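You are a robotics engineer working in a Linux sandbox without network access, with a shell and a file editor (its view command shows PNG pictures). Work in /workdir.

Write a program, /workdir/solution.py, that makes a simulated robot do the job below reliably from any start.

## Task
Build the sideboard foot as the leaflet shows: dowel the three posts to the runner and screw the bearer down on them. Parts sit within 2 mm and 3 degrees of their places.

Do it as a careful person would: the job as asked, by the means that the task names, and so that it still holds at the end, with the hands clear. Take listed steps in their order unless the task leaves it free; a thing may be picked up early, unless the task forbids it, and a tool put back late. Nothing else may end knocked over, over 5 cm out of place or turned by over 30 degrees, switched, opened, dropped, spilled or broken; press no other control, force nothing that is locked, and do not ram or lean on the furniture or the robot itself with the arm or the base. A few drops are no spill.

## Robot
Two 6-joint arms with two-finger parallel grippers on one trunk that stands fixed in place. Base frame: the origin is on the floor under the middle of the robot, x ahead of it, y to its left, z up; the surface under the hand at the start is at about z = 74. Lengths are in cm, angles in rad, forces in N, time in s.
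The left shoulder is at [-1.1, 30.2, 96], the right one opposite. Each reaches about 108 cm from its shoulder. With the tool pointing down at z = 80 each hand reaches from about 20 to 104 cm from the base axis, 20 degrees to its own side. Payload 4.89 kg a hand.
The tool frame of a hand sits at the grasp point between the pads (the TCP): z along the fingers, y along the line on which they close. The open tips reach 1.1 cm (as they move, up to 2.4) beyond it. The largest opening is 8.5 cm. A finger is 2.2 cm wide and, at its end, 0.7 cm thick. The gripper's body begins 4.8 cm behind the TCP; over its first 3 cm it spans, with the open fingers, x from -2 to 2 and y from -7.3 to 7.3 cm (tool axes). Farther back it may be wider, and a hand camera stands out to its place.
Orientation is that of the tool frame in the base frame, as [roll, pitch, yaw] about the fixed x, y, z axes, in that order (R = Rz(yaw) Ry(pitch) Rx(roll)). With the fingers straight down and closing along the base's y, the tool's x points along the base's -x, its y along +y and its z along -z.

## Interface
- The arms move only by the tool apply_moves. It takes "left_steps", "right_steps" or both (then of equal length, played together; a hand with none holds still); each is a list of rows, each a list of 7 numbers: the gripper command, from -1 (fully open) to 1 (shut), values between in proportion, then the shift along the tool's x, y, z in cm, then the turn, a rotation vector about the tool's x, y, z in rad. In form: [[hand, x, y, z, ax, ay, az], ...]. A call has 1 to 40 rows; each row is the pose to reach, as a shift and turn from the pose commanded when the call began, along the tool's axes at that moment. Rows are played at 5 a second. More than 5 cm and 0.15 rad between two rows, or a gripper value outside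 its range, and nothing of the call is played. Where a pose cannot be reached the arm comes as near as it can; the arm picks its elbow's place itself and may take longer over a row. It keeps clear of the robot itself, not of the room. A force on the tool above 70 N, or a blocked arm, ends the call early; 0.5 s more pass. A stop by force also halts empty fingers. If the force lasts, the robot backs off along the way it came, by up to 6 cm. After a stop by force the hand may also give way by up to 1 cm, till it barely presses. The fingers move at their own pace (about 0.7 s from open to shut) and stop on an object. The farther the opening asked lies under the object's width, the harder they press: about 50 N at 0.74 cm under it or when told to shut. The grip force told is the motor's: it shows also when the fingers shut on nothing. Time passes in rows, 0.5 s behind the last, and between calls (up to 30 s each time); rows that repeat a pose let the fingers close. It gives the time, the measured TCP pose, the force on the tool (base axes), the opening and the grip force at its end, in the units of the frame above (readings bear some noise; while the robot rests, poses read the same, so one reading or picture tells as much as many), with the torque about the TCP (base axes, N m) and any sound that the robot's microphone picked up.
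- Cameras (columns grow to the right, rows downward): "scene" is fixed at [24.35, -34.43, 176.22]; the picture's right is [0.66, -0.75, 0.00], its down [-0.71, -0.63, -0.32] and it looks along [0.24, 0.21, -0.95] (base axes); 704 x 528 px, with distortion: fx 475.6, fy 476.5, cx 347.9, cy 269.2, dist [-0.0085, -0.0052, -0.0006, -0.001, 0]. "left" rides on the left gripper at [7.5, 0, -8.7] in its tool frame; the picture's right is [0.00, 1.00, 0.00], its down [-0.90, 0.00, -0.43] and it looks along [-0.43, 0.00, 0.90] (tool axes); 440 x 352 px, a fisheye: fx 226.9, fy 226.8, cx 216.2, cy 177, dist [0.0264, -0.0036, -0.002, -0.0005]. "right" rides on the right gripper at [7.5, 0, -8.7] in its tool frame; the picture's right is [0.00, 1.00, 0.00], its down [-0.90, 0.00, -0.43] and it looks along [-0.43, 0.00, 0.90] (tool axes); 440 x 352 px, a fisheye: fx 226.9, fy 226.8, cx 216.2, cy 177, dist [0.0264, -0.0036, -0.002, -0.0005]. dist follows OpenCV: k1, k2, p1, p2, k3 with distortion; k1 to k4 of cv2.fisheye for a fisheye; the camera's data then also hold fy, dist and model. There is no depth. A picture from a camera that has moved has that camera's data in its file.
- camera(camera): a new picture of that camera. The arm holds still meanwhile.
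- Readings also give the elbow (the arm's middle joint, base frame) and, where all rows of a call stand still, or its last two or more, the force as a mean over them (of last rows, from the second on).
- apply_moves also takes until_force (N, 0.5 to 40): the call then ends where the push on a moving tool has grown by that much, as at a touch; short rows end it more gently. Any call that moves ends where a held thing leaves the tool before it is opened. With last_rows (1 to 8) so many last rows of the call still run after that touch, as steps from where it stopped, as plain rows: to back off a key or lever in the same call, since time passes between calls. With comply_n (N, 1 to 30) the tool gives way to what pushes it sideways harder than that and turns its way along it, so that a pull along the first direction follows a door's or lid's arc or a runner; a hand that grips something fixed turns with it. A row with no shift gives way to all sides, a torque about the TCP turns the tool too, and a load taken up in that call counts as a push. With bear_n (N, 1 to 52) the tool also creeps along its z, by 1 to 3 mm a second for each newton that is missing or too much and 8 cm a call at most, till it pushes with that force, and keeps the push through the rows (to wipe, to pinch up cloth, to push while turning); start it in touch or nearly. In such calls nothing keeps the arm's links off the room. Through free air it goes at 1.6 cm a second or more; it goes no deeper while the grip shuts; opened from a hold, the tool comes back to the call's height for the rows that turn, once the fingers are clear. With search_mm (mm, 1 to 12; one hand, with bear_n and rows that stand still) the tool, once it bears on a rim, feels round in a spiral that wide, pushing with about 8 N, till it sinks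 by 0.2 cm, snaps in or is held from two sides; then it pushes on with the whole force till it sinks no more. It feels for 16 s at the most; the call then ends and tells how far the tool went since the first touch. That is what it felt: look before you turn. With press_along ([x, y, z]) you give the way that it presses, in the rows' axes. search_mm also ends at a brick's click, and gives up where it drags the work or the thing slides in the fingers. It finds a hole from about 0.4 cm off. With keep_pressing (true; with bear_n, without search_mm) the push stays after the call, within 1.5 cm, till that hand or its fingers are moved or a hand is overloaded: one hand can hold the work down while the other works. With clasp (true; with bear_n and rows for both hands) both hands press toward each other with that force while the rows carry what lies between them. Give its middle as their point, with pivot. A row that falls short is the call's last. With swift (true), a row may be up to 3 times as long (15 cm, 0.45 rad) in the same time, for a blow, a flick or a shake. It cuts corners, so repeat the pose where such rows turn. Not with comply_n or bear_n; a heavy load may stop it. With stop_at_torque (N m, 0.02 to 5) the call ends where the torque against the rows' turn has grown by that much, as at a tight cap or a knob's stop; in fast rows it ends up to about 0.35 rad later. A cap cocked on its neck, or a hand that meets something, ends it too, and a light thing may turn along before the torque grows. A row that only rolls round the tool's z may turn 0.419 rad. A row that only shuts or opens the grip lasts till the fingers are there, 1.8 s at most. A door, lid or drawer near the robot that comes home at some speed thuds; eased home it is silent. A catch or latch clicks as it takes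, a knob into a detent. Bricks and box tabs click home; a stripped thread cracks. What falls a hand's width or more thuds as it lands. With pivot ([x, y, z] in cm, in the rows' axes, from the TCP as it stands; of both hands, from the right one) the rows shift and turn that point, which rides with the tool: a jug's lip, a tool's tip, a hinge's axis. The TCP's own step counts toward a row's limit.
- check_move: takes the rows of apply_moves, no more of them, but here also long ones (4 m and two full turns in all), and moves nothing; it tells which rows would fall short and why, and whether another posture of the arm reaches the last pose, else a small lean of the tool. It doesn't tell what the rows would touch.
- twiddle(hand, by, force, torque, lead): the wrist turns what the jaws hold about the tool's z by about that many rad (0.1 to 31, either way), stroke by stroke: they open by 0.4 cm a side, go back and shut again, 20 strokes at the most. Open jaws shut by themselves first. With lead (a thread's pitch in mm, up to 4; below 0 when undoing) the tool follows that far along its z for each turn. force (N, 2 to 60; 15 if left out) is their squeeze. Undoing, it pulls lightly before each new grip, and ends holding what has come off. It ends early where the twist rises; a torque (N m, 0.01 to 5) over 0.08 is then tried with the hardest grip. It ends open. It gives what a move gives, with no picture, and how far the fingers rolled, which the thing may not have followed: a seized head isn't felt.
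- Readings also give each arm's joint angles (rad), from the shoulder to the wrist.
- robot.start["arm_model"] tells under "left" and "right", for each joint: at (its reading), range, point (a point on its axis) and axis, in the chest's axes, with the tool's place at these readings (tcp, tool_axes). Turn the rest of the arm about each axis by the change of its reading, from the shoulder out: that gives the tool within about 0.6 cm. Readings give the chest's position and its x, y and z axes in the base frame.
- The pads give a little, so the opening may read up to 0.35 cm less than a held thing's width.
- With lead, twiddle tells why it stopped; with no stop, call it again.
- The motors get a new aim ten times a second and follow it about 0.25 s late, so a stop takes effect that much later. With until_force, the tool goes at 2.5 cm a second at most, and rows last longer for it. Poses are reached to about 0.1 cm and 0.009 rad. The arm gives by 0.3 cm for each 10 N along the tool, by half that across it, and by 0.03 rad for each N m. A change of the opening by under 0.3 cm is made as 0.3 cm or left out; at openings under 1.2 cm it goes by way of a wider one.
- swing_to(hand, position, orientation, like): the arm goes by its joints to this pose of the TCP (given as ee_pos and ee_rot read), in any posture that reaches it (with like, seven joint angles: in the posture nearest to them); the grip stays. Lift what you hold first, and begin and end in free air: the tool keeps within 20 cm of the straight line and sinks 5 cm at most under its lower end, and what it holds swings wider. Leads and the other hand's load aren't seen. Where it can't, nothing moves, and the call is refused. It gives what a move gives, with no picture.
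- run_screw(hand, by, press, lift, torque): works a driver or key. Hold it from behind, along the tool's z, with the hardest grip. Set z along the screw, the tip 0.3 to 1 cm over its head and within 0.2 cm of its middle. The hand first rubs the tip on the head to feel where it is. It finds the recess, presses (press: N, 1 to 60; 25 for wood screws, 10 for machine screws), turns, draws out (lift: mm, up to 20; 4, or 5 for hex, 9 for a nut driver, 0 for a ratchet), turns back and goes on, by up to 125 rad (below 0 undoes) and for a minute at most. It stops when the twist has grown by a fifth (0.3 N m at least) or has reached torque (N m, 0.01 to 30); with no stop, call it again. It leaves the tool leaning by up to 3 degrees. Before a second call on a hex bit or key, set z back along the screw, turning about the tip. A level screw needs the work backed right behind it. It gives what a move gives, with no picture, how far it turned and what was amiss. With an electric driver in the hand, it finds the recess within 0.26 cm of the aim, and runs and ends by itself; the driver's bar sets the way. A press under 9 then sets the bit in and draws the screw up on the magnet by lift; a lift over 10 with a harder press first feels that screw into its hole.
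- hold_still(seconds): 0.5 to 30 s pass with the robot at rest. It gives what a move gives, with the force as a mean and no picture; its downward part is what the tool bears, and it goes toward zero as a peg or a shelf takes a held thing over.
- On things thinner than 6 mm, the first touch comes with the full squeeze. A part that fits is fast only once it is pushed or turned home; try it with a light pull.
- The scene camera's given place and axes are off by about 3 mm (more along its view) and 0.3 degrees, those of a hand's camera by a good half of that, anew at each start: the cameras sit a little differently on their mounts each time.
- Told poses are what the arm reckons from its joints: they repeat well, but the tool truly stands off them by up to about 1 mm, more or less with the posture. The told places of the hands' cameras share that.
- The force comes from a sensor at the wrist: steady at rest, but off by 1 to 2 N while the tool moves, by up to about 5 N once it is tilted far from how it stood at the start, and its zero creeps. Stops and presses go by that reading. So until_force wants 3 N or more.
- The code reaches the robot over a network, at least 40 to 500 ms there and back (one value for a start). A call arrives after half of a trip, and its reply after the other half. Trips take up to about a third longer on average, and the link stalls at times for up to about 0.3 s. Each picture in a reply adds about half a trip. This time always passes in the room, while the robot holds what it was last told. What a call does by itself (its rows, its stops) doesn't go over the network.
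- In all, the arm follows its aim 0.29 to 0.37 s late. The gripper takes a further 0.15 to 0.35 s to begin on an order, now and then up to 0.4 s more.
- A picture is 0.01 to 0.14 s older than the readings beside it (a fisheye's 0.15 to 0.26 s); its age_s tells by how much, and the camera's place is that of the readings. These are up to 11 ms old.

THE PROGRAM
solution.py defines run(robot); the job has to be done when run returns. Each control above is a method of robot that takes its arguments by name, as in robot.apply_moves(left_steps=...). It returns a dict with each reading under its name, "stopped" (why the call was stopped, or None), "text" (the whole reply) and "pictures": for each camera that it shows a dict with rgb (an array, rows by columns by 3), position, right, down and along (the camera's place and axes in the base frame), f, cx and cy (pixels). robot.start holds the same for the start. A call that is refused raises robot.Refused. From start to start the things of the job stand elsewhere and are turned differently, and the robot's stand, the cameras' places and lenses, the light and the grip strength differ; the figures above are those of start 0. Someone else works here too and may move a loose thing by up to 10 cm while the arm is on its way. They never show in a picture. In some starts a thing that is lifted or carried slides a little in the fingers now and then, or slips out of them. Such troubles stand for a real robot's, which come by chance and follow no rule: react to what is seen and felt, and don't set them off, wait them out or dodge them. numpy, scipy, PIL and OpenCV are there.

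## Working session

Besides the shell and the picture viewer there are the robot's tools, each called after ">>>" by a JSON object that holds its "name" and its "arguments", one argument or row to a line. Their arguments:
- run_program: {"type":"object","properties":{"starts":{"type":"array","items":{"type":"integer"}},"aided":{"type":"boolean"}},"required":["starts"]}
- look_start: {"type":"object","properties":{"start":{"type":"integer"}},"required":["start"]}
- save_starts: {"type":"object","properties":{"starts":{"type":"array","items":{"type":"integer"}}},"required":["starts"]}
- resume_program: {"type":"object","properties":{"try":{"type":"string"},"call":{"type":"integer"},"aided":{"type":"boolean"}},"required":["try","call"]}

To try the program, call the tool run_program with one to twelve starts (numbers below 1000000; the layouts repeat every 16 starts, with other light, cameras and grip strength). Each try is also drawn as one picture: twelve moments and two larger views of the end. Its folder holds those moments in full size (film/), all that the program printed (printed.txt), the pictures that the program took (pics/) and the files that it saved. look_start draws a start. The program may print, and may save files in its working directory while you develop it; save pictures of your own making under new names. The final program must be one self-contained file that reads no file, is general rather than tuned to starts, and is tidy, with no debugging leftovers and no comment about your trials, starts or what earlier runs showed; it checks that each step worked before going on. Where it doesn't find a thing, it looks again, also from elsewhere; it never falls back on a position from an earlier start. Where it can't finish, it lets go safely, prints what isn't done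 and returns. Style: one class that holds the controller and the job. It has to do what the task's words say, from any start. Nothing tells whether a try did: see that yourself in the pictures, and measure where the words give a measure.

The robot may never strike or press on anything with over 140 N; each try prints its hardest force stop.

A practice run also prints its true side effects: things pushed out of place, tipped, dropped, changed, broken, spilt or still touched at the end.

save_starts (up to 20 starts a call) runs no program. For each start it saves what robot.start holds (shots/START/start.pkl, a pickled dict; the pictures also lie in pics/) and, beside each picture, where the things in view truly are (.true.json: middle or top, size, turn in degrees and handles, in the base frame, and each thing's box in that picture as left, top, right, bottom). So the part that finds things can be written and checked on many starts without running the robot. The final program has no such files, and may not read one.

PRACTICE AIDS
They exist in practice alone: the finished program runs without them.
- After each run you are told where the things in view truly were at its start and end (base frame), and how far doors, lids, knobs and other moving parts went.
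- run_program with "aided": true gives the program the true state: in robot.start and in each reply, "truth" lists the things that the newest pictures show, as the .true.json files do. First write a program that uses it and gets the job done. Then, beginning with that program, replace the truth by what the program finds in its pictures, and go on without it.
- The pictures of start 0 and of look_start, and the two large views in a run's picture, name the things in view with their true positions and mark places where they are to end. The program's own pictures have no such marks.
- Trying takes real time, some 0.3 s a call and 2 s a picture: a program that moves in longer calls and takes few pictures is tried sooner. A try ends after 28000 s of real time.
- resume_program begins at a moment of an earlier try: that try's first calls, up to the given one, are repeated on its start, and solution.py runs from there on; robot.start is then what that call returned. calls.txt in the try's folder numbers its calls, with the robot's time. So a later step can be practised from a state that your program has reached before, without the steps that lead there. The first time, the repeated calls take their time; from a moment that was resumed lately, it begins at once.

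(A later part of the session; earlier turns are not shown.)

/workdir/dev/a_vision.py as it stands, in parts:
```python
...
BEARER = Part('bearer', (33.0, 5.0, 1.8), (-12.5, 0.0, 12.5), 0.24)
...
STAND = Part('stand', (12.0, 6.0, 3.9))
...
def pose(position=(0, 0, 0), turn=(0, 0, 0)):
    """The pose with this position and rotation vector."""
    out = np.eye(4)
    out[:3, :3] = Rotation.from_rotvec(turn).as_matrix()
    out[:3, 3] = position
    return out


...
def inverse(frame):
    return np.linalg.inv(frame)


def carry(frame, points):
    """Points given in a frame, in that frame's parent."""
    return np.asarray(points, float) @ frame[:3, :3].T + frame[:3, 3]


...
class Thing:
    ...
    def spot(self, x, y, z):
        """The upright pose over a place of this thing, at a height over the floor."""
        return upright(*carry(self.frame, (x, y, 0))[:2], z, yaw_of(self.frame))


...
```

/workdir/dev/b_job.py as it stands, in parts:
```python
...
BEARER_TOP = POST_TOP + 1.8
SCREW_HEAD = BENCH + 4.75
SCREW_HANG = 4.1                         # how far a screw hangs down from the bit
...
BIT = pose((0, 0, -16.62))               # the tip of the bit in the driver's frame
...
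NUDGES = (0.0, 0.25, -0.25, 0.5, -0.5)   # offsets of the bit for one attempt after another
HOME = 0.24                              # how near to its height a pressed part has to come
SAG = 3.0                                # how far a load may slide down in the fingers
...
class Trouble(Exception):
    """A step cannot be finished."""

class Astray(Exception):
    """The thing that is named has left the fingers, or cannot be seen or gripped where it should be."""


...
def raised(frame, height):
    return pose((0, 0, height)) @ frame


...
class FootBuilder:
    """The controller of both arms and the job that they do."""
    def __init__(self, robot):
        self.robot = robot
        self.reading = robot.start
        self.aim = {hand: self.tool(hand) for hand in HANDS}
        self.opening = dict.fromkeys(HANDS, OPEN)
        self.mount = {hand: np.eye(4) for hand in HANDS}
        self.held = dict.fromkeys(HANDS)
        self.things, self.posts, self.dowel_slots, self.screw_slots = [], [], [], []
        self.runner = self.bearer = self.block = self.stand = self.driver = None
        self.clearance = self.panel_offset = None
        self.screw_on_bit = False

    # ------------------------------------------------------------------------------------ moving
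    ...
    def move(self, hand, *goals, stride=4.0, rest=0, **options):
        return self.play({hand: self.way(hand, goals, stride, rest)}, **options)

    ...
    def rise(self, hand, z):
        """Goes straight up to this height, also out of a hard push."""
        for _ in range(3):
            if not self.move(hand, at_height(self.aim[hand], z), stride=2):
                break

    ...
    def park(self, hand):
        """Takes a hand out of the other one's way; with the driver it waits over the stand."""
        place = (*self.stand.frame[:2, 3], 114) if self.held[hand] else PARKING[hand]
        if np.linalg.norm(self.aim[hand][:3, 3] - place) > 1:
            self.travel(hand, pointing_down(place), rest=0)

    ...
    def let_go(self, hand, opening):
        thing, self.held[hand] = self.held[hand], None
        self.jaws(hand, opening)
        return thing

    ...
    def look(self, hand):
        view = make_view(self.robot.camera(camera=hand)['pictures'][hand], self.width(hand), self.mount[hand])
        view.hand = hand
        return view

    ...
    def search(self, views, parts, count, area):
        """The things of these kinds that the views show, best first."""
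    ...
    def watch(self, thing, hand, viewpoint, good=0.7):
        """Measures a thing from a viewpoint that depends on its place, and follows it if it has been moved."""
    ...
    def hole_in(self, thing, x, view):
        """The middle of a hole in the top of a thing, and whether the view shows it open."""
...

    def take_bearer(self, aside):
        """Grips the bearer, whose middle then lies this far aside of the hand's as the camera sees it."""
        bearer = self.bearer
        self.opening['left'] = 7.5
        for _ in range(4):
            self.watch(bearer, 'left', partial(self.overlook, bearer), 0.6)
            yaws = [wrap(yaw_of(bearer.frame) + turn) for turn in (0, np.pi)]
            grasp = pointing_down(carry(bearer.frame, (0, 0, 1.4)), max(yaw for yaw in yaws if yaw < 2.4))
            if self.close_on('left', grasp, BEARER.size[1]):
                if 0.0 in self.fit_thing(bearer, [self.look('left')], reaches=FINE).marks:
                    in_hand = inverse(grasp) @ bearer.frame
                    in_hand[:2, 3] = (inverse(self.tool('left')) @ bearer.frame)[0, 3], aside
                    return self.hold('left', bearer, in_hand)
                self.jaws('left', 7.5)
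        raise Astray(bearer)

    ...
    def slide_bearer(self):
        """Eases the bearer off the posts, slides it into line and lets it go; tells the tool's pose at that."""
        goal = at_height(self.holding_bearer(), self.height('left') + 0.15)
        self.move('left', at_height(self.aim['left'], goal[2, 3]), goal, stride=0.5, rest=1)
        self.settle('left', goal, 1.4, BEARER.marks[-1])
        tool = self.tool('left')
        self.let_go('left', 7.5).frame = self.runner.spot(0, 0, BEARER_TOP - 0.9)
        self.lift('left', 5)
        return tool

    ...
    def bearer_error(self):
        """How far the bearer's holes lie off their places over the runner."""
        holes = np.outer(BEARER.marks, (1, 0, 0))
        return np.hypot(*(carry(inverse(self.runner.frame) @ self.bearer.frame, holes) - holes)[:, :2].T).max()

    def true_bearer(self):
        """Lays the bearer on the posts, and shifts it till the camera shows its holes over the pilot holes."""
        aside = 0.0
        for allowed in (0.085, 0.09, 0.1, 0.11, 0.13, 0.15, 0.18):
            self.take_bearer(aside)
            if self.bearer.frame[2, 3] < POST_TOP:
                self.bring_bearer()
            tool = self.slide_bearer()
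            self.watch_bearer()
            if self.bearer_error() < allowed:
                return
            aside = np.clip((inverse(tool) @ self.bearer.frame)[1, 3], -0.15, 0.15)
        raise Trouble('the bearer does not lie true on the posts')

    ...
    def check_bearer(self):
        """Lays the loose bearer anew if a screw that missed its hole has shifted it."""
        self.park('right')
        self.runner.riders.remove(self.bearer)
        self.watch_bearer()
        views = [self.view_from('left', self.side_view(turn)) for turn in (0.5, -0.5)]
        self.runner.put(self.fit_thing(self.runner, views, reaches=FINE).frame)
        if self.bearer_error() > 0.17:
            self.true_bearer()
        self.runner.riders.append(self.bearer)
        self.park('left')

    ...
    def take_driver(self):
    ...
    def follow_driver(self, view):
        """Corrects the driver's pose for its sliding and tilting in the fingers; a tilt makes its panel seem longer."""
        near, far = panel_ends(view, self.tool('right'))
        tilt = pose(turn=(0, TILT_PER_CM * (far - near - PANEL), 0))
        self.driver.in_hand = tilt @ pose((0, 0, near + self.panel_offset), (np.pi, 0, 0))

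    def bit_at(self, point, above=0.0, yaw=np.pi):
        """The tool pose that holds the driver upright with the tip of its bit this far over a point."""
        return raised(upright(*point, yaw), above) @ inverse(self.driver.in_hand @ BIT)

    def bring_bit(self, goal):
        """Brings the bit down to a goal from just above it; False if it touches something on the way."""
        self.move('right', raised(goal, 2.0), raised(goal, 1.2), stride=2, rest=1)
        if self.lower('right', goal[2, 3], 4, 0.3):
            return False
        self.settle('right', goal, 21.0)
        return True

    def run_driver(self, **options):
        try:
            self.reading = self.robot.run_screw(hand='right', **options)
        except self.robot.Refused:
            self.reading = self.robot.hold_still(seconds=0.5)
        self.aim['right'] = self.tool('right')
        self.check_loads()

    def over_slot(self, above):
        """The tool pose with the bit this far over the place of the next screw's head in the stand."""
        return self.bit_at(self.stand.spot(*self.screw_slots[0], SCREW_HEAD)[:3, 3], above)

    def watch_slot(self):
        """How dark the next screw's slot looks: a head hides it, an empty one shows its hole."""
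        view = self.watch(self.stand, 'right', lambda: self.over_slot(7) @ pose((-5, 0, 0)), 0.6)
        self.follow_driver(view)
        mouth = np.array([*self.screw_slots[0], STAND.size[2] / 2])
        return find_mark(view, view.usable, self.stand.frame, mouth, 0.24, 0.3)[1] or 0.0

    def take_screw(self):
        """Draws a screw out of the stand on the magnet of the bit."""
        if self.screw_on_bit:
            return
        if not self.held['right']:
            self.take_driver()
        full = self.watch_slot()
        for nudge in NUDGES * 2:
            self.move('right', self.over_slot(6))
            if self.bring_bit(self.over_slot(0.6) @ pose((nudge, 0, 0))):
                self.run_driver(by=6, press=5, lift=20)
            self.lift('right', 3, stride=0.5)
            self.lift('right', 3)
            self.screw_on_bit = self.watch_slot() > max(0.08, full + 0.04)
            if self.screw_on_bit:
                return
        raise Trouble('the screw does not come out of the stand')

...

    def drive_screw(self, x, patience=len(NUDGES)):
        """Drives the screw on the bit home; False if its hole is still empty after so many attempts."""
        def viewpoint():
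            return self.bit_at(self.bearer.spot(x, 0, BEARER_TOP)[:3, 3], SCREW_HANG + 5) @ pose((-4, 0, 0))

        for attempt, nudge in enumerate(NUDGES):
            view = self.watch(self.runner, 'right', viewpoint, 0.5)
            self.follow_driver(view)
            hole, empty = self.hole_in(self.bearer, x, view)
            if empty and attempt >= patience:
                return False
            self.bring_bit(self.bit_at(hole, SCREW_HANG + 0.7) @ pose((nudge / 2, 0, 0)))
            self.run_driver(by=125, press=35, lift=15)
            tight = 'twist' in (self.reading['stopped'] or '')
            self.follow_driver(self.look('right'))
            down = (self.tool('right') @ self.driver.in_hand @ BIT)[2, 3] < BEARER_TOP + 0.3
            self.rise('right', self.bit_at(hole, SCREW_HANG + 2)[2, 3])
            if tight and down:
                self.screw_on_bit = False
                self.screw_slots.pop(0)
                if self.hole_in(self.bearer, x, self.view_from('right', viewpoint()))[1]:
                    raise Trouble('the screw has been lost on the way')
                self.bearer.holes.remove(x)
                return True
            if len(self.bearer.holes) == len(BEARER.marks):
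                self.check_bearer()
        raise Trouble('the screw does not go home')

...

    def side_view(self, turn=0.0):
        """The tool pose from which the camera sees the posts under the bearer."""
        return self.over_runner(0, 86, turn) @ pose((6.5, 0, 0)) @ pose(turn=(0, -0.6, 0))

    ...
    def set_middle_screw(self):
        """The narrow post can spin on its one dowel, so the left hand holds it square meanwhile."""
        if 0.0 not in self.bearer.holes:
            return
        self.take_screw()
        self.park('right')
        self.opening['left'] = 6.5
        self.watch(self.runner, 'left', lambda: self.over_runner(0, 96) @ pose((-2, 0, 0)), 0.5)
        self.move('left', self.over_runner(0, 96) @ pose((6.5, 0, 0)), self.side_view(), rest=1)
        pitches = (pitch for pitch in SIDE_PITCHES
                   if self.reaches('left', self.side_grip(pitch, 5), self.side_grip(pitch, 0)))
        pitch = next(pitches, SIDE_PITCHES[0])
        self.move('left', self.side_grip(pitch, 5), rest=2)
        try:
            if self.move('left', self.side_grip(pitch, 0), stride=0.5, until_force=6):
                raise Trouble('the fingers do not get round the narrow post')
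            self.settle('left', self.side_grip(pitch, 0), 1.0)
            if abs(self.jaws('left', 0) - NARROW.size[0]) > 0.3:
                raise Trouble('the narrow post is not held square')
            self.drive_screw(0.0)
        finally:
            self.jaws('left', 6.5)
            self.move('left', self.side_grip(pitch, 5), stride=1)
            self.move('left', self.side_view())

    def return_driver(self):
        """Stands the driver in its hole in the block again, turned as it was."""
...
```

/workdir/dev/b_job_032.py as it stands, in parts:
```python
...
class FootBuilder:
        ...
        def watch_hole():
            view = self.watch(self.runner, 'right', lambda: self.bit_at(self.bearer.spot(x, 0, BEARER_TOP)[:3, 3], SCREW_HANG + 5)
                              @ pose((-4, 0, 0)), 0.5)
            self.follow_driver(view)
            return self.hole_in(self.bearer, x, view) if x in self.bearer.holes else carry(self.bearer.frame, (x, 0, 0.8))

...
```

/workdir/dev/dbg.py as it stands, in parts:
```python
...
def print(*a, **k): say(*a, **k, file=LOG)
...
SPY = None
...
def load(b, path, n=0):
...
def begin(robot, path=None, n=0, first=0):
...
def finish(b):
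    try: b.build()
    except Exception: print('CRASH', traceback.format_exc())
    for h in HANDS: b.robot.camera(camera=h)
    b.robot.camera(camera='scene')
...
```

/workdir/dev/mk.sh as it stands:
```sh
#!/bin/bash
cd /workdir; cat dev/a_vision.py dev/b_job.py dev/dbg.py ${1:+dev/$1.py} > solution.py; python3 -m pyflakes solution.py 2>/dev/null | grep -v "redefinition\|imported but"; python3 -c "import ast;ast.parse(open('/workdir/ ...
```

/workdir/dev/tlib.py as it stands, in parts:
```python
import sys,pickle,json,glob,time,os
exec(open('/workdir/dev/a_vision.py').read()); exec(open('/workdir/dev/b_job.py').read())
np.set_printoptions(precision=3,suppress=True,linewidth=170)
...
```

```bash
cd /workdir; cat dev/e21.py; ls runs | tail -22; head -60 runs/057_start193/log.txt 2>/dev/null | cut -c1-220; head -60 runs/057_start193/printed.txt | cut -c1-220
```

```text
def run(robot):
    b = begin(robot)
    b.park('right')
    rng = np.random.default_rng(1)
    def err(goal):
        t = b.tool('left'); d = inverse(goal) @ t
        return np.array([d[0, 3], d[1, 3], d[2, 3]]), turn_of(d)
    def show(tag, goal):
        s, r = err(goal); a = inverse(goal) @ b.aim['left']
        say(tag, 'pos', s.round(2), 'rot', (r * 1000).round(0), '| aim', a[:3, 3].round(2), (turn_of(a) * 1000).round(0), 'ends', (s[1] + 12.5 * r[2]).round(2), (s[1] - 12.5 * r[2]).round(2))
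    for k in range(6):
        goal = pointing_down((rng.uniform(43, 56), rng.uniform(-15, -2), 92), rng.uniform(1.3, 1.85))
        b.move('left', pose((-8, 0, 3)) @ goal @ pose(turn=(0, 0, 0.2)))
        b.move('left', raised(goal, 2.5))
        b.lower('left', goal[2, 3], 5, 0.4)
        show(f'--{k} arrive', goal)
        for i in range(7):
            fix = inverse(b.tool('left')) @ goal
            gain = 0.8 if k < 3 else 0.5
            b.move('left', b.aim['left'] @ pose(gain * fix[:3, 3] * (1, 1, 0), gain * turn_of(fix)), rest=1)
            show(f'  {i}', goal)
        for i in range(3):
            b.lift('left', -0.2, rest=1)
            show(f'  down', goal)
051_start177
052_start177
053_start177
054_start177
055_start177
056_start186
056_start187
056_start188
056_start189
056_start190
056_start191
056_start192
056_start193
056_start194
056_start195
056_start196
056_start197
057_start193
058_start176
058_start179
058_start190
058_start193
#1 t2 r travel<park [ 51.98 -52.02 110.01] F [ 0.4  0.3 -0.1] w 8.52 g 0 
#2 t4 l  [41.64 -2.61 94.95] F [-0.1 -0.1  0.5] w 8.52 g 0 
#3 t6 l  [49.62 -2.68 94.48] F [-0.2  0.   0.1] w 8.52 g 0 
#4 t8 l lower [49.66 -2.67 91.99] F [-0.4 -0.2  0. ] w 8.52 g 0 
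#5 t9 l  [49.65 -2.67 92.01] F [-0.5 -0.1  0.3] w 8.52 g 0 
#6 t10 l  [49.65 -2.67 92.01] F [-0.4 -0.2  0.2] w 8.52 g 0 
#7 t12 l  [49.69 -2.55 91.99] F [-0.1 -0.1  0.2] w 8.52 g 0 
#8 t13 l  [49.65 -2.69 91.99] F [ 0.  -0.7  0.1] w 8.52 g 0 
#9 t14 l  [49.58 -2.6  92.01] F [-0.1 -0.2  0. ] w 8.52 g 0 
#10 t15 l  [49.71 -2.64 91.99] F [-0.4 -0.7  0.1] w 8.52 g 0 
#11 t16 l  [49.72 -2.64 91.99] F [-0.2 -0.8  0. ] w 8.52 g 0 
#12 t17 l  [49.71 -2.65 91.77] F [-0.2 -0.6  0.6] w 8.52 g 0 
#13 t19 l  [49.7  -2.66 91.59] F [ 0.7 -0.5  0.7] w 8.52 g 0 
#14 t20 l  [49.72 -2.67 91.38] F [ 0.  -0.4  0.4] w 8.52 g 0 
#15 t21 l  [ 47.3  -10.95  94.96] F [ 0.  -0.2  0. ] w 8.52 g 0 
#16 t22 l  [ 55.32 -10.95  94.51] F [-0.7 -0.9 -0.1] w 8.52 g 0 
#17 t25 l lower [ 55.32 -10.94  91.97] F [-0.8 -0.6  0.3] w 8.52 g 0 
#18 t26 l  [ 55.32 -10.96  91.98] F [-0.7 -0.2  0.6] w 8.52 g 0 
#19 t27 l  [ 55.32 -10.94  92.  ] F [-0.4 -0.6  0.1] w 8.52 g 0 
#20 t28 l  [ 55.32 -10.94  91.99] F [-0.4 -0.8  0.3] w 8.52 g 0 
#21 t29 l  [ 55.32 -10.95  91.98] F [-0.5 -0.5  0.3] w 8.52 g 0 
#22 t31 l  [ 55.32 -10.95  91.99] F [-0.5 -0.4  0.5] w 8.52 g 0 
#23 t32 l  [ 55.42 -10.9   91.99] F [-0.1 -0.1  0.1] w 8.52 g 0 
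#24 t33 l  [ 55.33 -10.97  91.99] F [-0.2  0.4  0.1] w 8.52 g 0 
#25 t34 l  [ 55.32 -10.95  91.78] F [ 0.1 -0.5  0.7] w 8.52 g 0 
#26 t35 l  [ 55.33 -10.94  91.57] F [-0.1 -0.2 -0.2] w 8.52 g 0 
#27 t36 l  [ 55.34 -10.95  91.34] F [ 0.1 -0.4  0.3] w 8.52 g 0 
#28 t38 l  [45.79 -9.64 95.  ] F [0.6 0.  0.5] w 8.52 g 0 
#29 t39 l  [53.8  -9.7  94.52] F [-0.1 -0.3 -0.2] w 8.52 g 0 
#30 t41 l lower [53.78 -9.73 91.99] F [-0.4 -0.3  0.8] w 8.52 g 0 
#31 t43 l  [53.72 -9.64 91.98] F [0.1 0.  0.3] w 8.52 g 0 
#32 t44 l  [53.78 -9.72 92.03] F [-0.4 -0.5 -0.3] w 8.52 g 0 
#33 t45 l  [53.74 -9.64 92.01] F [ 0.3 -0.6 -0.1] w 8.52 g 0 
#34 t46 l  [53.79 -9.71 92.  ] F [-0.2 -1.   0.4] w 8.52 g 0 
#35 t47 l  [53.79 -9.71 92.  ] F [-0.2 -0.8  0.4] w 8.52 g 0 
#36 t48 l  [53.71 -9.6  91.99] F [ 0.7 -0.3  0.4] w 8.52 g 0 
#37 t50 l  [53.76 -9.72 91.98] F [-0.1  0.3  0.7] w 8.52 g 0 
#38 t51 l  [53.75 -9.75 91.78] F [-0.1 -0.2  0.5] w 8.52 g 0 
#39 t52 l  [53.85 -9.68 91.57] F [ 0.3 -0.5  0. ] w 8.52 g 0 
#40 t53 l  [53.85 -9.69 91.38] F [-0.2  0.   0.2] w 8.52 g 0 
#41 t55 l  [35.41 -5.17 94.97] F [-0.3 -0.4 -0.5] w 8.52 g 0 
#42 t56 l  [43.44 -5.22 94.51] F [-0.7  0.3  0.4] w 8.52 g 0 
#43 t58 l lower [43.41 -5.2  92.01] F [-0.1  0.1  0.3] w 8.52 g 0 
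#44 t60 l  [43.41 -5.2  92.01] F [-0.3 -0.1  0.6] w 8.52 g 0 
#45 t61 l  [43.32 -5.25 92.02] F [0.2 0.3 0.5] w 8.52 g 0 
#46 t62 l  [43.41 -5.23 92.03] F [-0.1 -0.4  0. ] w 8.52 g 0 
#47 t63 l  [43.29 -5.18 92.02] F [-0.1 -0.1 -0.1] w 8.52 g 0 
#48 t64 l  [43.37 -5.11 92.04] F [-0.3 -0.3 -0.2] w 8.52 g 0 
#49 t66 l  [43.32 -5.24 92.04] F [ 0.2 -0.6 -0.1] w 8.52 g 0 
#50 t67 l  [43.41 -5.23 91.94] F [-0.6 -0.4  0.1] w 8.52 g 0 
#51 t68 l  [43.42 -5.21 91.85] F [-0.2 -0.5  0.3] w 8.52 g 0 
#52 t69 l  [43.41 -5.2  91.62] F [-0.5  0.1  0.4] w 8.52 g 0 
#53 t70 l  [43.42 -5.2  91.41] F [-0.4 -0.6  0.4] w 8.52 g 0 
#54 t72 l  [39.28 -4.72 94.98] F [ 0.6 -0.4 -0.5] w 8.52 g 0 
#55 t73 l  [47.35 -4.76 94.5 ] F [-0.4 -0.3 -0.2] w 8.52 g 0 
#56 t75 l lower [47.31 -4.78 92.  ] F [-0.3  0.  -0.2] w 8.52 g 0 
#57 t76 l  [47.31 -4.77 92.  ] F [-0.4 -0.6  0.2] w 8.52 g 0 
#58 t78 l  [47.28 -4.69 92.01] F [-0.6 -0.7 -0.1] w 8.52 g 0 
#59 t79 l  [47.33 -4.78 91.98] F [-0.6 -0.5  0.1] w 8.52 g 0 
#60 t80 l  [47.34 -4.77 91.99] F [-0.2  0.1  0.3] w 8.52 g 0 
--0 arrive pos [ 0.02 -0.01  0.01] rot [-4.  2.  1.] | aim [0. 0. 0.] [ 0.  0. -0.] ends -0.0 -0.02
  0 pos [ 0.03 -0.   -0.01] rot [ 4. -3.  1.] | aim [-0.02  0.01  0.  ] [ 3. -2. -1.] ends 0.01 -0.01
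  1 pos [ 0.03 -0.   -0.01] rot [ 4. -3.  1.] | aim [-0.04  0.01 -0.  ] [ 0.  1. -1.] ends 0.01 -0.01
  2 pos [-0.1  -0.02  0.01] rot [-4.  2.  1.] | aim [-0.06  0.01 -0.  ] [-3.  3. -2.] ends -0.01 -0.03
  3 pos [ 0.05 -0.01  0.01] rot [-4.  2.  1.] | aim [ 0.02  0.03 -0.  ] [-0.  2. -2.] ends 0.0 -0.01
  4 pos [-0.03  0.08 -0.01] rot [ 4. -3.  1.] | aim [-0.02  0.03 -0.  ] [ 3. -0. -3.] ends 0.09 0.07
  5 pos [-0.01 -0.05  0.01] rot [-4.  2.  1.] | aim [ 0.   -0.04 -0.  ] [ 0.  2. -3.] ends -0.05 -0.06
  6 pos [-0.02 -0.06  0.01] rot [-4.  2.  1.] | aim [ 0.02  0.01 -0.  ] [ 3.  1. -4.] ends -0.06 -0.07
  down pos [-0.   -0.06  0.23] rot [-4.  2.  1.] | aim [0.02 0.01 0.2 ] [ 3.  1. -4.] ends -0.05 -0.07
  down pos [ 0.01 -0.05  0.41] rot [-4.  2.  1.] | aim [0.02 0.01 0.4 ] [ 3.  1. -4.] ends -0.04 -0.06
  down pos [ 0.01 -0.07  0.62] rot [-4.  2.  1.] | aim [0.02 0.01 0.6 ] [ 3.  1. -4.] ends -0.06 -0.08
--1 arrive pos [-0.01  0.01  0.03] rot [2. 4. 0.] | aim [0. 0. 0.] [-0. -0.  0.] ends 0.02 0.01
  0 pos [0.01 0.01 0.02] rot [-4. -4.  0.] | aim [ 0.   -0.01  0.  ] [-1. -3. -0.] ends 0.01 0.01
  1 pos [-0.01  0.01  0.  ] rot [2. 3. 0.] | aim [-0.01 -0.02 -0.  ] [ 2. -0. -0.] ends 0.02 0.01
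  2 pos [-0.01  0.01  0.01] rot [2. 3. 0.] | aim [-0.   -0.03 -0.  ] [ 0. -2. -1.] ends 0.02 0.01
  3 pos [0.   0.01 0.02] rot [-4. -4.  0.] | aim [ 0.   -0.04 -0.  ] [-1. -5. -1.] ends 0.02 0.01
  4 pos [0.   0.01 0.01] rot [-4. -4.  0.] | aim [-0.   -0.05 -0.  ] [ 2. -2. -1.] ends 0.02 0.01
  5 pos [-0.05 -0.09  0.01] rot [2. 4. 0.] | aim [-0.   -0.06 -0.  ] [ 5.  2. -1.] ends -0.08 -0.09
  6 pos [0.02 0.   0.01] rot [2. 4. 0.] | aim [0.04 0.01 0.  ] [ 4. -2. -1.] ends 0.0 -0.0
  down pos [0.   0.01 0.22] rot [2. 4. 0.] | aim [0.04 0.01 0.2 ] [ 4. -2. -1.] ends 0.02 0.01
  down pos [-0.01  0.    0.43] rot [2. 4. 0.] | aim [0.04 0.01 0.4 ] [ 4. -2. -1.] ends 0.01 -0.0
  down pos [ 0.   -0.01  0.66] rot [2. 4. 0.] | aim [0.04 0.01 0.6 ] [ 4. -2. -1.] ends -0.0 -0.01
--2 arrive pos [ 0.05 -0.02  0.01] rot [-2. -2.  6.] | aim [0. 0. 0.] [0. 0. 0.] ends 0.05 -0.09
  0 pos [-0.04  0.04  0.02] rot [ 2.  6. -3.] | aim [-0.04  0.01  0.  ] [ 1.  2. -5.] ends -0.0 0.08
  1 pos [ 0.04 -0.02 -0.03] rot [-2. -2. -3.] | aim [-0.01 -0.02 -0.  ] [-0. -3. -2.] ends -0.06 0.02
  2 pos [-0.04  0.02 -0.01] rot [-2. -2.  6.] | aim [-0.04 -0.   -0.  ] [ 1. -2.  1.] ends 0.09 -0.05
  3 pos [ 0.03 -0.03  0.  ] rot [-2. -2. -3.] | aim [-0.01 -0.02 -0.  ] [ 3.  0. -4.] ends -0.07 0.01
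  4 pos [ 0.03 -0.03  0.  ] rot [-2. -2. -3.] | aim [-0.03  0.01 -0.  ] [ 4.  2. -1.] ends -0.07 0.01
  5 pos [-0.08  0.05  0.01] rot [2. 5. 6.] | aim [-0.05  0.03  0.  ] [5. 3. 2.] ends 0.12 -0.02
  6 pos [0.04 0.   0.02] rot [11.  2. -3.] | aim [ 0.01 -0.01 -0.  ] [ 4. -1. -3.] ends -0.04 0.04
  down pos [0.07 0.01 0.22] rot [11.  2. -3.] | aim [ 0.01 -0.01  0.2 ] [ 4. -1. -3.] ends -0.03 0.05
  down pos [ 0.   -0.09  0.43] rot [ 9.  2. -3.] | aim [ 0.01 -0.01  0.4 ] [ 4. -1. -3.] ends -0.13 -0.05
  down pos [ 0.01 -0.09  0.62] rot [ 9.  2. -3.] | aim [ 0.01 -0.01  0.6 ] [ 4. -1. -3.] ends -0.13 -0.05
--3 arrive pos [-0.   -0.05 -0.01] rot [-2.  2. -3.] | aim [0. 0. 0.] [ 0. -0.  0.] ends -0.08 -0.02
  0 pos [-0.   -0.05 -0.01] rot [-2.  2. -3.] | aim [0.   0.03 0.  ] [ 1. -1.  1.] ends -0.08 -0.02
  1 pos [ 0.04  0.04 -0.02] rot [ 5. -4.  5.] | aim [0.   0.05 0.  ] [ 2. -2.  3.] ends 0.11 -0.03
  2 pos [ 0.03 -0.05 -0.03] rot [-2.  2. -3.] | aim [-0.02  0.03 -0.  ] [-1. -0. -0.] ends -0.08 -0.02
  3 pos [-0.03  0.07 -0.02] rot [-2.  2. -3.] | aim [-0.03  0.06 -0.  ] [ 0. -1.  1.] ends 0.03 0.1
  4 pos [-0.09 -0.01 -0.04] rot [-2.  2. -3.] | aim [-0.02  0.02 -0.  ] [ 1. -2.  3.] ends -0.05 0.02
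  5 pos [ 0.03  0.04 -0.04] rot [ 6. -3.  6.] | aim [0.03 0.03 0.  ] [ 2. -3.  4.] ends 0.12 -0.04
  6 pos [ 0.03 -0.05  0.06] rot [-2.  2. -3.] | aim [ 0.01  0.01 -0.  ] [-1. -2.  1.] ends -0.08 -0.02
  down pos [ 0.01 -0.06  0.15] rot [-2.  2. -3.] | aim [0.01 0.01 0.2 ] [-1. -2.  1.] ends -0.09 -0.03
  down pos [-0.   -0.05  0.38] rot [-2.  2. -3.] | aim [0.01 0.01 0.4 ] [-1. -2.  1.] ends -0.08 -0.02
  down pos [-0.   -0.06  0.59] rot [-2.  2. -3.] | aim [0.01 0.01 0.6 ] [-1. -2.  1.] ends -0.09 -0.03
--4 arrive pos [ 0.03 -0.03  0.  ] rot [-4. -2.  6.] | aim [0. 0. 0.] [ 0. -0.  0.] ends 0.05 -0.1
  0 pos [ 0.02 -0.03  0.  ] rot [ 4.  5. -3.] | aim [-0.01  0.01  0.  ] [ 2.  1. -3.] ends -0.06 0.01
  1 pos [-0.06  0.01 -0.01] rot [-2. -2. -3.] | aim [-0.02  0.03  0.  ] [-0. -1. -2.] ends -0.02 0.05
  2 pos [ 0.02 -0.05  0.02] rot [-4. -2. -3.] | aim [0.01 0.02 0.  ] [ 1. -0. -0.] ends -0.08 -0.01
  3 pos [ 0.01 -0.06  0.01] rot [-2. -2. -3.] | aim [-0.    0.04  0.  ] [3. 1. 1.] ends -0.09 -0.02
  4 pos [-0.06  0.02  0.01] rot [4. 5. 6.] | aim [-0.01  0.07  0.  ] [3. 2. 3.] ends 0.1 -0.05
  5 pos [ 0.05 -0.04  0.02] rot [-4. -2. -3.] | aim [0.02 0.06 0.  ] [ 2. -1. -0.] ends -0.07 -0.0
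  6 pos [-0.05  0.02  0.01] rot [-2. -2. -3.] | aim [-0.01  0.08  0.  ] [ 3. -0.  1.] ends -0.01 0.06
  down pos [-0.05  0.04  0.21] rot [-4. -2. -3.] | aim [-0.01  0.08  0.2 ] [ 3. -0.  1.] ends 0.01 0.08
  down pos [-0.05  0.03  0.4 ] rot [-4. -2. -3.] | aim [-0.01  0.08  0.4 ] [ 3. -0.  1.] ends -0.0 0.07
  down pos [-0.06  0.02  0.63] rot [-4. -2. -3.] | aim [-0.01  0.08  0.6 ] [ 3. -0.  1.] ends -0.01 0.06
--5 arrive pos [-0.01 -0.03  0.01] rot [2. 2. 1.] | aim [-0.  0.  0.] [0. 0. 0.] ends -0.02 -0.05
  0 pos [-0.01 -0.03  0.01] rot [2. 2. 1.] | aim [0.   0.02 0.  ] [-1. -1. -1.] ends -0.02 -0.05
  1 pos [-0.01 -0.03  0.01] rot [2. 2. 1.] | aim [ 0.01  0.03 -0.  ] [-2. -2. -1.] ends -0.02 -0.05
  2 pos [-0.01 -0.03  0.01] rot [2. 2. 1.] | aim [ 0.01  0.05 -0.  ] [-2. -3. -2.] ends -0.02 -0.05
  3 pos [0.08 0.05 0.02] rot [-4. -7.  1.] | aim [ 0.02  0.07 -0.  ] [-3. -4. -2.] ends 0.07 0.04
```

```bash
cd /workdir; cat > dev/t51.py <<'E'
import re,glob,numpy as np
out=[]
for f in sorted(glob.glob('runs/0[3-5]*/log.txt')):
    L=open(f).read().split('\n')
    for i,l in enumerate(L):
        if 'run_driver<drive_screw' in l and 'twist has grown' in l:
            z=float(re.search(r'\[(.*?)\]',l)[1].split()[2])
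            ms=[re.search(r'TIP true \[(.*?)\] model \[(.*?)\]',q) for q in L[i+1:i+12]]
            ms=[m for m in ms if m]
            if len(ms)>1: out.append((f[5:-8],z,z-float(ms[1][2].split()[2]),z-float(ms[0][1].split()[2])))
a=np.array([o[1:] for o in out]); print(len(a)); print(np.percentile(a[:,1],[0,2,5,50,95,100]),np.percentile(a[:,2],[0,2,5,50,95,100]))
for o in sorted(out,key=lambda o:o[2])[:6]+sorted(out,key=lambda o:o[2])[-4:]: print(o)
E
python3 dev/t51.py; grep -n "holes" dev/a_vision.py
```

```text
77
[83.88  84.04  84.08  84.36  84.534 84.61 ] [83.85   84.1008 84.248  84.26   84.4    84.41  ]
('058_start193', 102.65, 83.88000000000001, 83.85000000000001)
('032_start147', 102.8, 84.03999999999999, 83.94999999999999)
('036_start150', 103.64, 84.03999999999999, 84.25)
('036_start150', 103.63, 84.08, 84.25)
('036_start155', 103.53, 84.08, 84.25)
('036_start152', 103.2, 84.14, 84.25)
('036_start160', 103.33, 84.55, 84.35)
('032_start138', 103.34, 84.56, 84.35000000000001)
('032_start147', 103.15, 84.57000000000001, 84.25)
('058_start176', 103.41, 84.61, 84.36)
33:COUNTERSINK = 0.1                                # how deep under the bearer's top its holes show
264:    """The edge points and holes of a part found in a view, as constraints along pixel directions.
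302:    """Something on the bench: its kind, its pose, its open holes and what rides on it."""
305:        self.part, self.frame, self.holes, self.riders = part, frame, list(part.marks), []
328:    the share of the edge points and holes in view that lie where the pose puts them.
353:                        placed(values) @ sight.offset, reach, sight.member.holes) for sight in sights]
366:    """The camera's error on its mount, from views of the runner's holes with the hand turned differently."""
507:    """How dark the end of a post that its z points to is where the foot has its dowel holes."""
509:    holes = np.vstack([ring + (x, 0, 0) for x in ((-1.6, 1.6) if post.part is WIDE else (0,))])
515:    return np.median([light(view, face) - light(view, holes) for view in views])
```

```bash
cd /workdir; cp dev/b_job.py dev/b_job_058.py; python3 - <<'E'
p='/workdir/dev/b_job.py'; s=open(p).read()
def sub(a,b):
    global s
    assert s.count(a)==1,(s.count(a),a); s=s.replace(a,b)
sub('''HOME = 0.24 ''','''IN_LINE = 0.07                           # how near to the pilot holes the bearer's holes are to lie
HOME = 0.24 ''')
sub('''        self.clearance = self.panel_offset = None
        self.screw_on_bit = False
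''','''        self.clearance = self.panel_offset = self.slot = None
        self.screw_on_bit, self.screwed = False, []
''')
sub('''    def take_bearer(self, aside):
        """Grips the bearer, whose middle then lies this far aside of the hand's as the camera sees it."""
''','''    def take_bearer(self, along, aside):
        """Grips the bearer this far along from its middle, which the camera then sees so far aside of the hand's."""
''')
sub("carry(bearer.frame, (0, 0, 1.4))","carry(bearer.frame, (along, 0, 1.4))")
sub('''        tool = self.tool('left')
        self.let_go('left', 7.5).frame = self.runner.spot(0, 0, BEARER_TOP - 0.9)
''','''        self.move('left', raised(self.tool('left'), 0.05))   # aimed at where it is, the arm stays put
        self.let_go('left', 7.5).frame = self.runner.spot(0, 0, BEARER_TOP - 0.9)
        tool = self.tool('left')
''')
sub('''        """Lays the bearer on the posts, and shifts it till the camera shows its holes over the pilot holes."""
        aside = 0.0
        for allowed in (0.085, 0.09, 0.1, 0.11, 0.13, 0.15, 0.18):
            self.take_bearer(aside)
''','''        """Lays the bearer on the posts, and shifts it till the camera shows its holes over the pilot holes.

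        The joints move in small steps, so each attempt grips it at another place, where these fall differently.
        """
        asides = []
        for attempt in range(14):
            self.take_bearer(0.35 * np.sin(2.4 * attempt), np.mean(asides or [0]))
''')
sub('''            if self.bearer_error() < allowed:
                return
            aside = np.clip((inverse(tool) @ self.bearer.frame)[1, 3], -0.15, 0.15)
''','''            if self.bearer_error() < IN_LINE + 0.0006 * attempt ** 2:
                return
            asides.append(np.clip((inverse(tool) @ self.bearer.frame)[1, 3], -0.2, 0.2))
''')
sub("        if self.bearer_error() > 0.17:\n","        if self.bearer_error() > IN_LINE:\n")
sub('''        """The tool pose with the bit this far over the place of the next screw's head in the stand."""
        return self.bit_at(self.stand.spot(*self.screw_slots[0], SCREW_HEAD)[:3, 3], above)
''','''        """The tool pose with the bit this far over the place of the screw's head in the stand."""
        return self.bit_at(self.stand.spot(*self.slot, SCREW_HEAD)[:3, 3], above)
''')
sub('"""How dark the next screw\'s slot looks','"""How dark the screw\'s slot looks')
sub("np.array([*self.screw_slots[0], STAND.size[2] / 2])","np.array([*self.slot, STAND.size[2] / 2])")
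sub('''            self.take_driver()
        full = self.watch_slot()
''','''            self.take_driver()
        self.slot = self.screw_slots.pop(0)
        full = self.watch_slot()
''')
a=s.index("    def drive_screw("); b=s.index("    def side_view(")
s=s[:a]+'''    def watch_hole(self, x):
        """The middle of a hole of the bearer, and whether it is empty."""
        def viewpoint():
            return self.bit_at(self.bearer.spot(x, 0, BEARER_TOP)[:3, 3], SCREW_HANG + 5) @ pose((-4, 0, 0))

        view = self.watch(self.runner, 'right', viewpoint, 0.5)
        self.follow_driver(view)
        return self.hole_in(self.bearer, x, view)

    def drive_screw(self, x, attempts=5):
        """Drives a screw home. One that misses its pilot hole comes up on the bit, or stays standing in the bearer."""
        hole, _ = self.watch_hole(x)
        for attempt in range(attempts):
            self.bring_bit(self.bit_at(hole, SCREW_HANG + 0.7) @ pose((0.1 * np.sin(2 * attempt), 0, 0)))
            self.run_driver(by=125, press=35, lift=15)
            tight = 'twist' in (self.reading['stopped'] or '')
            self.follow_driver(self.look('right'))
            down = (self.tool('right') @ self.driver.in_hand @ BIT)[2, 3] < BEARER_TOP + 0.3
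            self.rise('right', self.bit_at(hole, SCREW_HANG + 2)[2, 3])
            hole, empty = self.watch_hole(x)
            self.screw_on_bit = empty and not down
            self.bearer.holes = [each for each in self.bearer.holes if each != x] + [x] * empty
            if down and empty:
                raise Trouble('the screw has been lost on the way')
            if down and tight:
                return self.screwed.append(x)
            if not self.screwed:
                self.check_bearer()
                hole, _ = self.watch_hole(x)

    def set_screw(self, x, attempts=5):
        """Fetches and drives a screw; a driver that has shifted far in the fingers is put back, to be taken anew."""
        self.park('left')
        if x in self.bearer.holes:
            self.take_screw()
        self.drive_screw(x, attempts)

'''+s[b:]
open(p,'w').write(s)
E
grep -n "def hole_in" -A9 dev/b_job.py
```

```text
361:    def hole_in(self, thing, x, view):
362-        """The middle of a hole in the top of a thing, and whether the view shows it open."""
363-        place = np.array([x, 0, thing.part.size[2] / 2 - COUNTERSINK * (thing is self.bearer)])
364-        pixel, darkness = find_mark(view, view.usable, thing.frame, place, thing.part.mark_radius, 0.6)
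365-        expected = carry(thing.frame, place)
366-        if darkness and darkness > 0.33 * thing.part.mark_radius:
367-            return cast(view, pixel, expected[2]), True
368-        return expected, False
369-
370-    def measure_load(self, hand, slides=(0, 0.7, 1.4, 2.1, 2.8, 3.5, 4.2, 4.9, -0.7)):
```

```bash
cd /workdir; python3 - <<'E'
p='/workdir/dev/b_job.py'; s=open(p).read()
def sub(a,b):
    global s
    assert s.count(a)==1,(s.count(a),a); s=s.replace(a,b)
a=s.index("    def drive_screw("); b=s.index("    def side_view(")
s=s[:a]+'''    def drive_screw(self, x, attempts=5):
        """Drives a screw home. One that misses its pilot hole comes up on the bit, or stays standing in the bearer."""
        for attempt in range(attempts):
            if attempt and not self.screwed:
                self.check_bearer()
            hole, _ = self.watch_hole(x)
            self.bring_bit(self.bit_at(hole, SCREW_HANG + 0.7) @ pose((0.1 * np.sin(2 * attempt), 0, 0)))
            self.run_driver(by=125, press=35, lift=15)
            tight = 'twist' in (self.reading['stopped'] or '')
            self.follow_driver(self.look('right'))
            down = (self.tool('right') @ self.driver.in_hand @ BIT)[2, 3] < BEARER_TOP + 0.3
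            self.rise('right', self.bit_at(hole, SCREW_HANG + 2)[2, 3])
            _, empty = self.watch_hole(x)
            self.screw_on_bit = empty and not down
            self.bearer.holes = [each for each in self.bearer.holes if each != x] + [x] * empty
            if down and empty:
                raise Trouble('the screw has been lost on the way')
            if down and tight:
                return self.screwed.append(x)
        raise Missed('the screw does not go home')

    def set_screw(self, x, **options):
        """Fetches and drives a screw; a driver that has shifted far in the fingers is put back, to be taken anew."""
        self.park('left')
        self.take_screw(x)
        self.drive_screw(x, **options)
        askew, _, reach = (self.driver.in_hand @ BIT)[:3, 3]
        if len(self.screwed) < len(BEARER.marks) and (abs(askew) > 0.8 or reach > 19.9):
            self.return_driver()

    def set_left_screw(self):
        """If this screw misses its pilot hole, the middle one goes in first and draws the bearer into line."""
        try:
            self.set_screw(-12.5, attempts=2)
        except Missed:
            self.set_middle_screw()
            self.set_screw(-12.5)

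'''+s[b:]
sub('''    def take_screw(self):
        """Draws a screw out of the stand on the magnet of the bit."""
        if self.screw_on_bit:
            return
        if not self.held['right']:
            self.take_driver()
''','''    def take_screw(self, x):
        """Draws a screw out of the stand on the magnet of the bit, unless one is at hand for this hole."""
        if not self.held['right']:
            self.take_driver()
        if self.screw_on_bit or x not in self.bearer.holes:
            return
''')
sub('''        if 0.0 not in self.bearer.holes:
            return
        self.take_screw()
''','''        if 0.0 in self.screwed:
            return
        self.take_screw(0.0)
''')
sub('''class Astray(Exception):''','''class Missed(Trouble):
    """A screw does not find its pilot hole."""


class Astray(Exception):''')
open(p,'w').write(s)
E
grep -n '.\{121,\}' dev/b_job.py; ls shots | tr '\n' ' '
```

```text
0 1 10 11 12 13 14 15 2 3 4 5 6 7 8 9 
```

>>> {"name": "save_starts", "arguments": {
  "starts": [198,199,200,201,202,203,204,205,206,207,208,209]
}}

```text
shots/198: start.pkl, pics/000_scene.true.json, pics/000_right.true.json, pics/000_left.true.json
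shots/199: start.pkl, pics/000_scene.true.json, pics/000_right.true.json, pics/000_left.true.json
shots/200: start.pkl, pics/000_scene.true.json, pics/000_right.true.json, pics/000_left.true.json
shots/201: start.pkl, pics/000_scene.true.json, pics/000_right.true.json, pics/000_left.true.json
shots/202: start.pkl, pics/000_scene.true.json, pics/000_right.true.json, pics/000_left.true.json
shots/203: start.pkl, pics/000_scene.true.json, pics/000_right.true.json, pics/000_left.true.json
shots/204: start.pkl, pics/000_scene.true.json, pics/000_right.true.json, pics/000_left.true.json
shots/205: start.pkl, pics/000_scene.true.json, pics/000_right.true.json, pics/000_left.true.json
shots/206: start.pkl, pics/000_scene.true.json, pics/000_right.true.json, pics/000_left.true.json
shots/207: start.pkl, pics/000_scene.true.json, pics/000_right.true.json, pics/000_left.true.json
shots/208: start.pkl, pics/000_scene.true.json, pics/000_right.true.json, pics/000_left.true.json
shots/209: start.pkl, pics/000_scene.true.json, pics/000_right.true.json, pics/000_left.true.json
```

```bash
cd /workdir; cat > dev/e23.py <<'E'


INJECT = {198: (0.2, 0), 199: (-0.2, 0), 200: (0.27, 0), 201: (-0.27, 0), 202: (0.16, 0), 203: (-0.22, 0), 204: (0, 0.2), 205: (0, -0.27), 206: (0.23, 0)}
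def start_number(robot):
    for n in range(198, 210):
        s = pickle.load(open(f'/workdir/shots/{n}/start.pkl', 'rb'))
        if np.allclose(s['pictures']['scene']['position'], robot.start['pictures']['scene']['position'], atol=0.01): return n
def offs(self, f):
    holes = np.outer(BEARER.marks, (1, 0, 0))
    if f[:3, 0] @ self.runner.frame[:3, 0] < 0: f = f @ pose(turn=(0, 0, np.pi))
    e = (carry(inverse(self.runner.frame) @ f, holes) - holes)[:, :2]
    return f'along {e[1, 0]:+.2f} L {e[0, 1]:+.2f} R {e[2, 1]:+.2f}'
_err = FootBuilder.bearer_error
def bearer_error(self):
    print('BERR', offs(self, self.bearer.frame), f'-> {_err(self):.3f}')
    return _err(self)
FootBuilder.bearer_error = bearer_error
_settle = FootBuilder.settle
def settle(self, hand, goal, reach=0.0, span=0.0):
    n = self.robot.n; _settle(self, hand, goal, reach, span)
    if span: print('BSET', offs(self, self.tool('left') @ self.bearer.in_hand), 'calls', self.robot.n - n)
FootBuilder.settle = settle
_slide = FootBuilder.slide_bearer
def slide_bearer(self):
    tool = _slide(self)
    print('BPRE', offs(self, tool @ self.bearer.in_hand), 'in_hand', self.bearer.in_hand[:3, 3])
    return tool
FootBuilder.slide_bearer = slide_bearer
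_true = FootBuilder.true_bearer
def true_bearer(self):
    _true(self)
    if getattr(self, 'inject', None):
        (l, r), self.inject = self.inject, None; real = self.runner.frame
        self.runner.frame = real @ pose((0, (l + r) / 2, 0), (0, 0, (r - l) / 25))
        _true(self); self.runner.frame = real; print('INJECTED', l, r); self.bearer_error()
FootBuilder.true_bearer = true_bearer
_hole = FootBuilder.watch_hole
def watch_hole(self, x):
    r = _hole(self, x)
    print('HOLE', x, 'empty', r[1], [(t['centre'], t.get('tilt')) for t in SPY.seen if t['name'] == 'wood screw' and t['centre'][2] > 80], [t.get('yaw') for t in SPY.seen if t['name'] in ('foot runner', 'foot bearer')])
    return r
FootBuilder.watch_hole = watch_hole
def run(robot):
    n = start_number(robot); b = begin(robot); b.inject = INJECT.get(n); print('START', n, b.inject); finish(b)
E
bash dev/mk.sh e23; python3 - <<'E'
import pickle,numpy as np
for n in range(198,210):
    s=pickle.load(open(f'/workdir/shots/{n}/start.pkl','rb')); print(n,np.round(s['pictures']['scene']['position'],2))
E
```

```text
198 [ 25.53  64.78 138.34]
199 [ 15.36  59.4  141.82]
200 [ 21.72  59.07 134.02]
201 [  8.39  60.32 193.15]
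202 [  6.83  60.01 136.17]
203 [  9.5   62.15 135.57]
204 [ 30.15 -44.76 176.39]
205 [  3.92  23.53 165.62]
206 [ 12.85 -23.88 178.51]
207 [ 19.88 -37.4  177.47]
208 [ 27.37  53.27 138.32]
209 [ 16.4    0.37 179.87]
```

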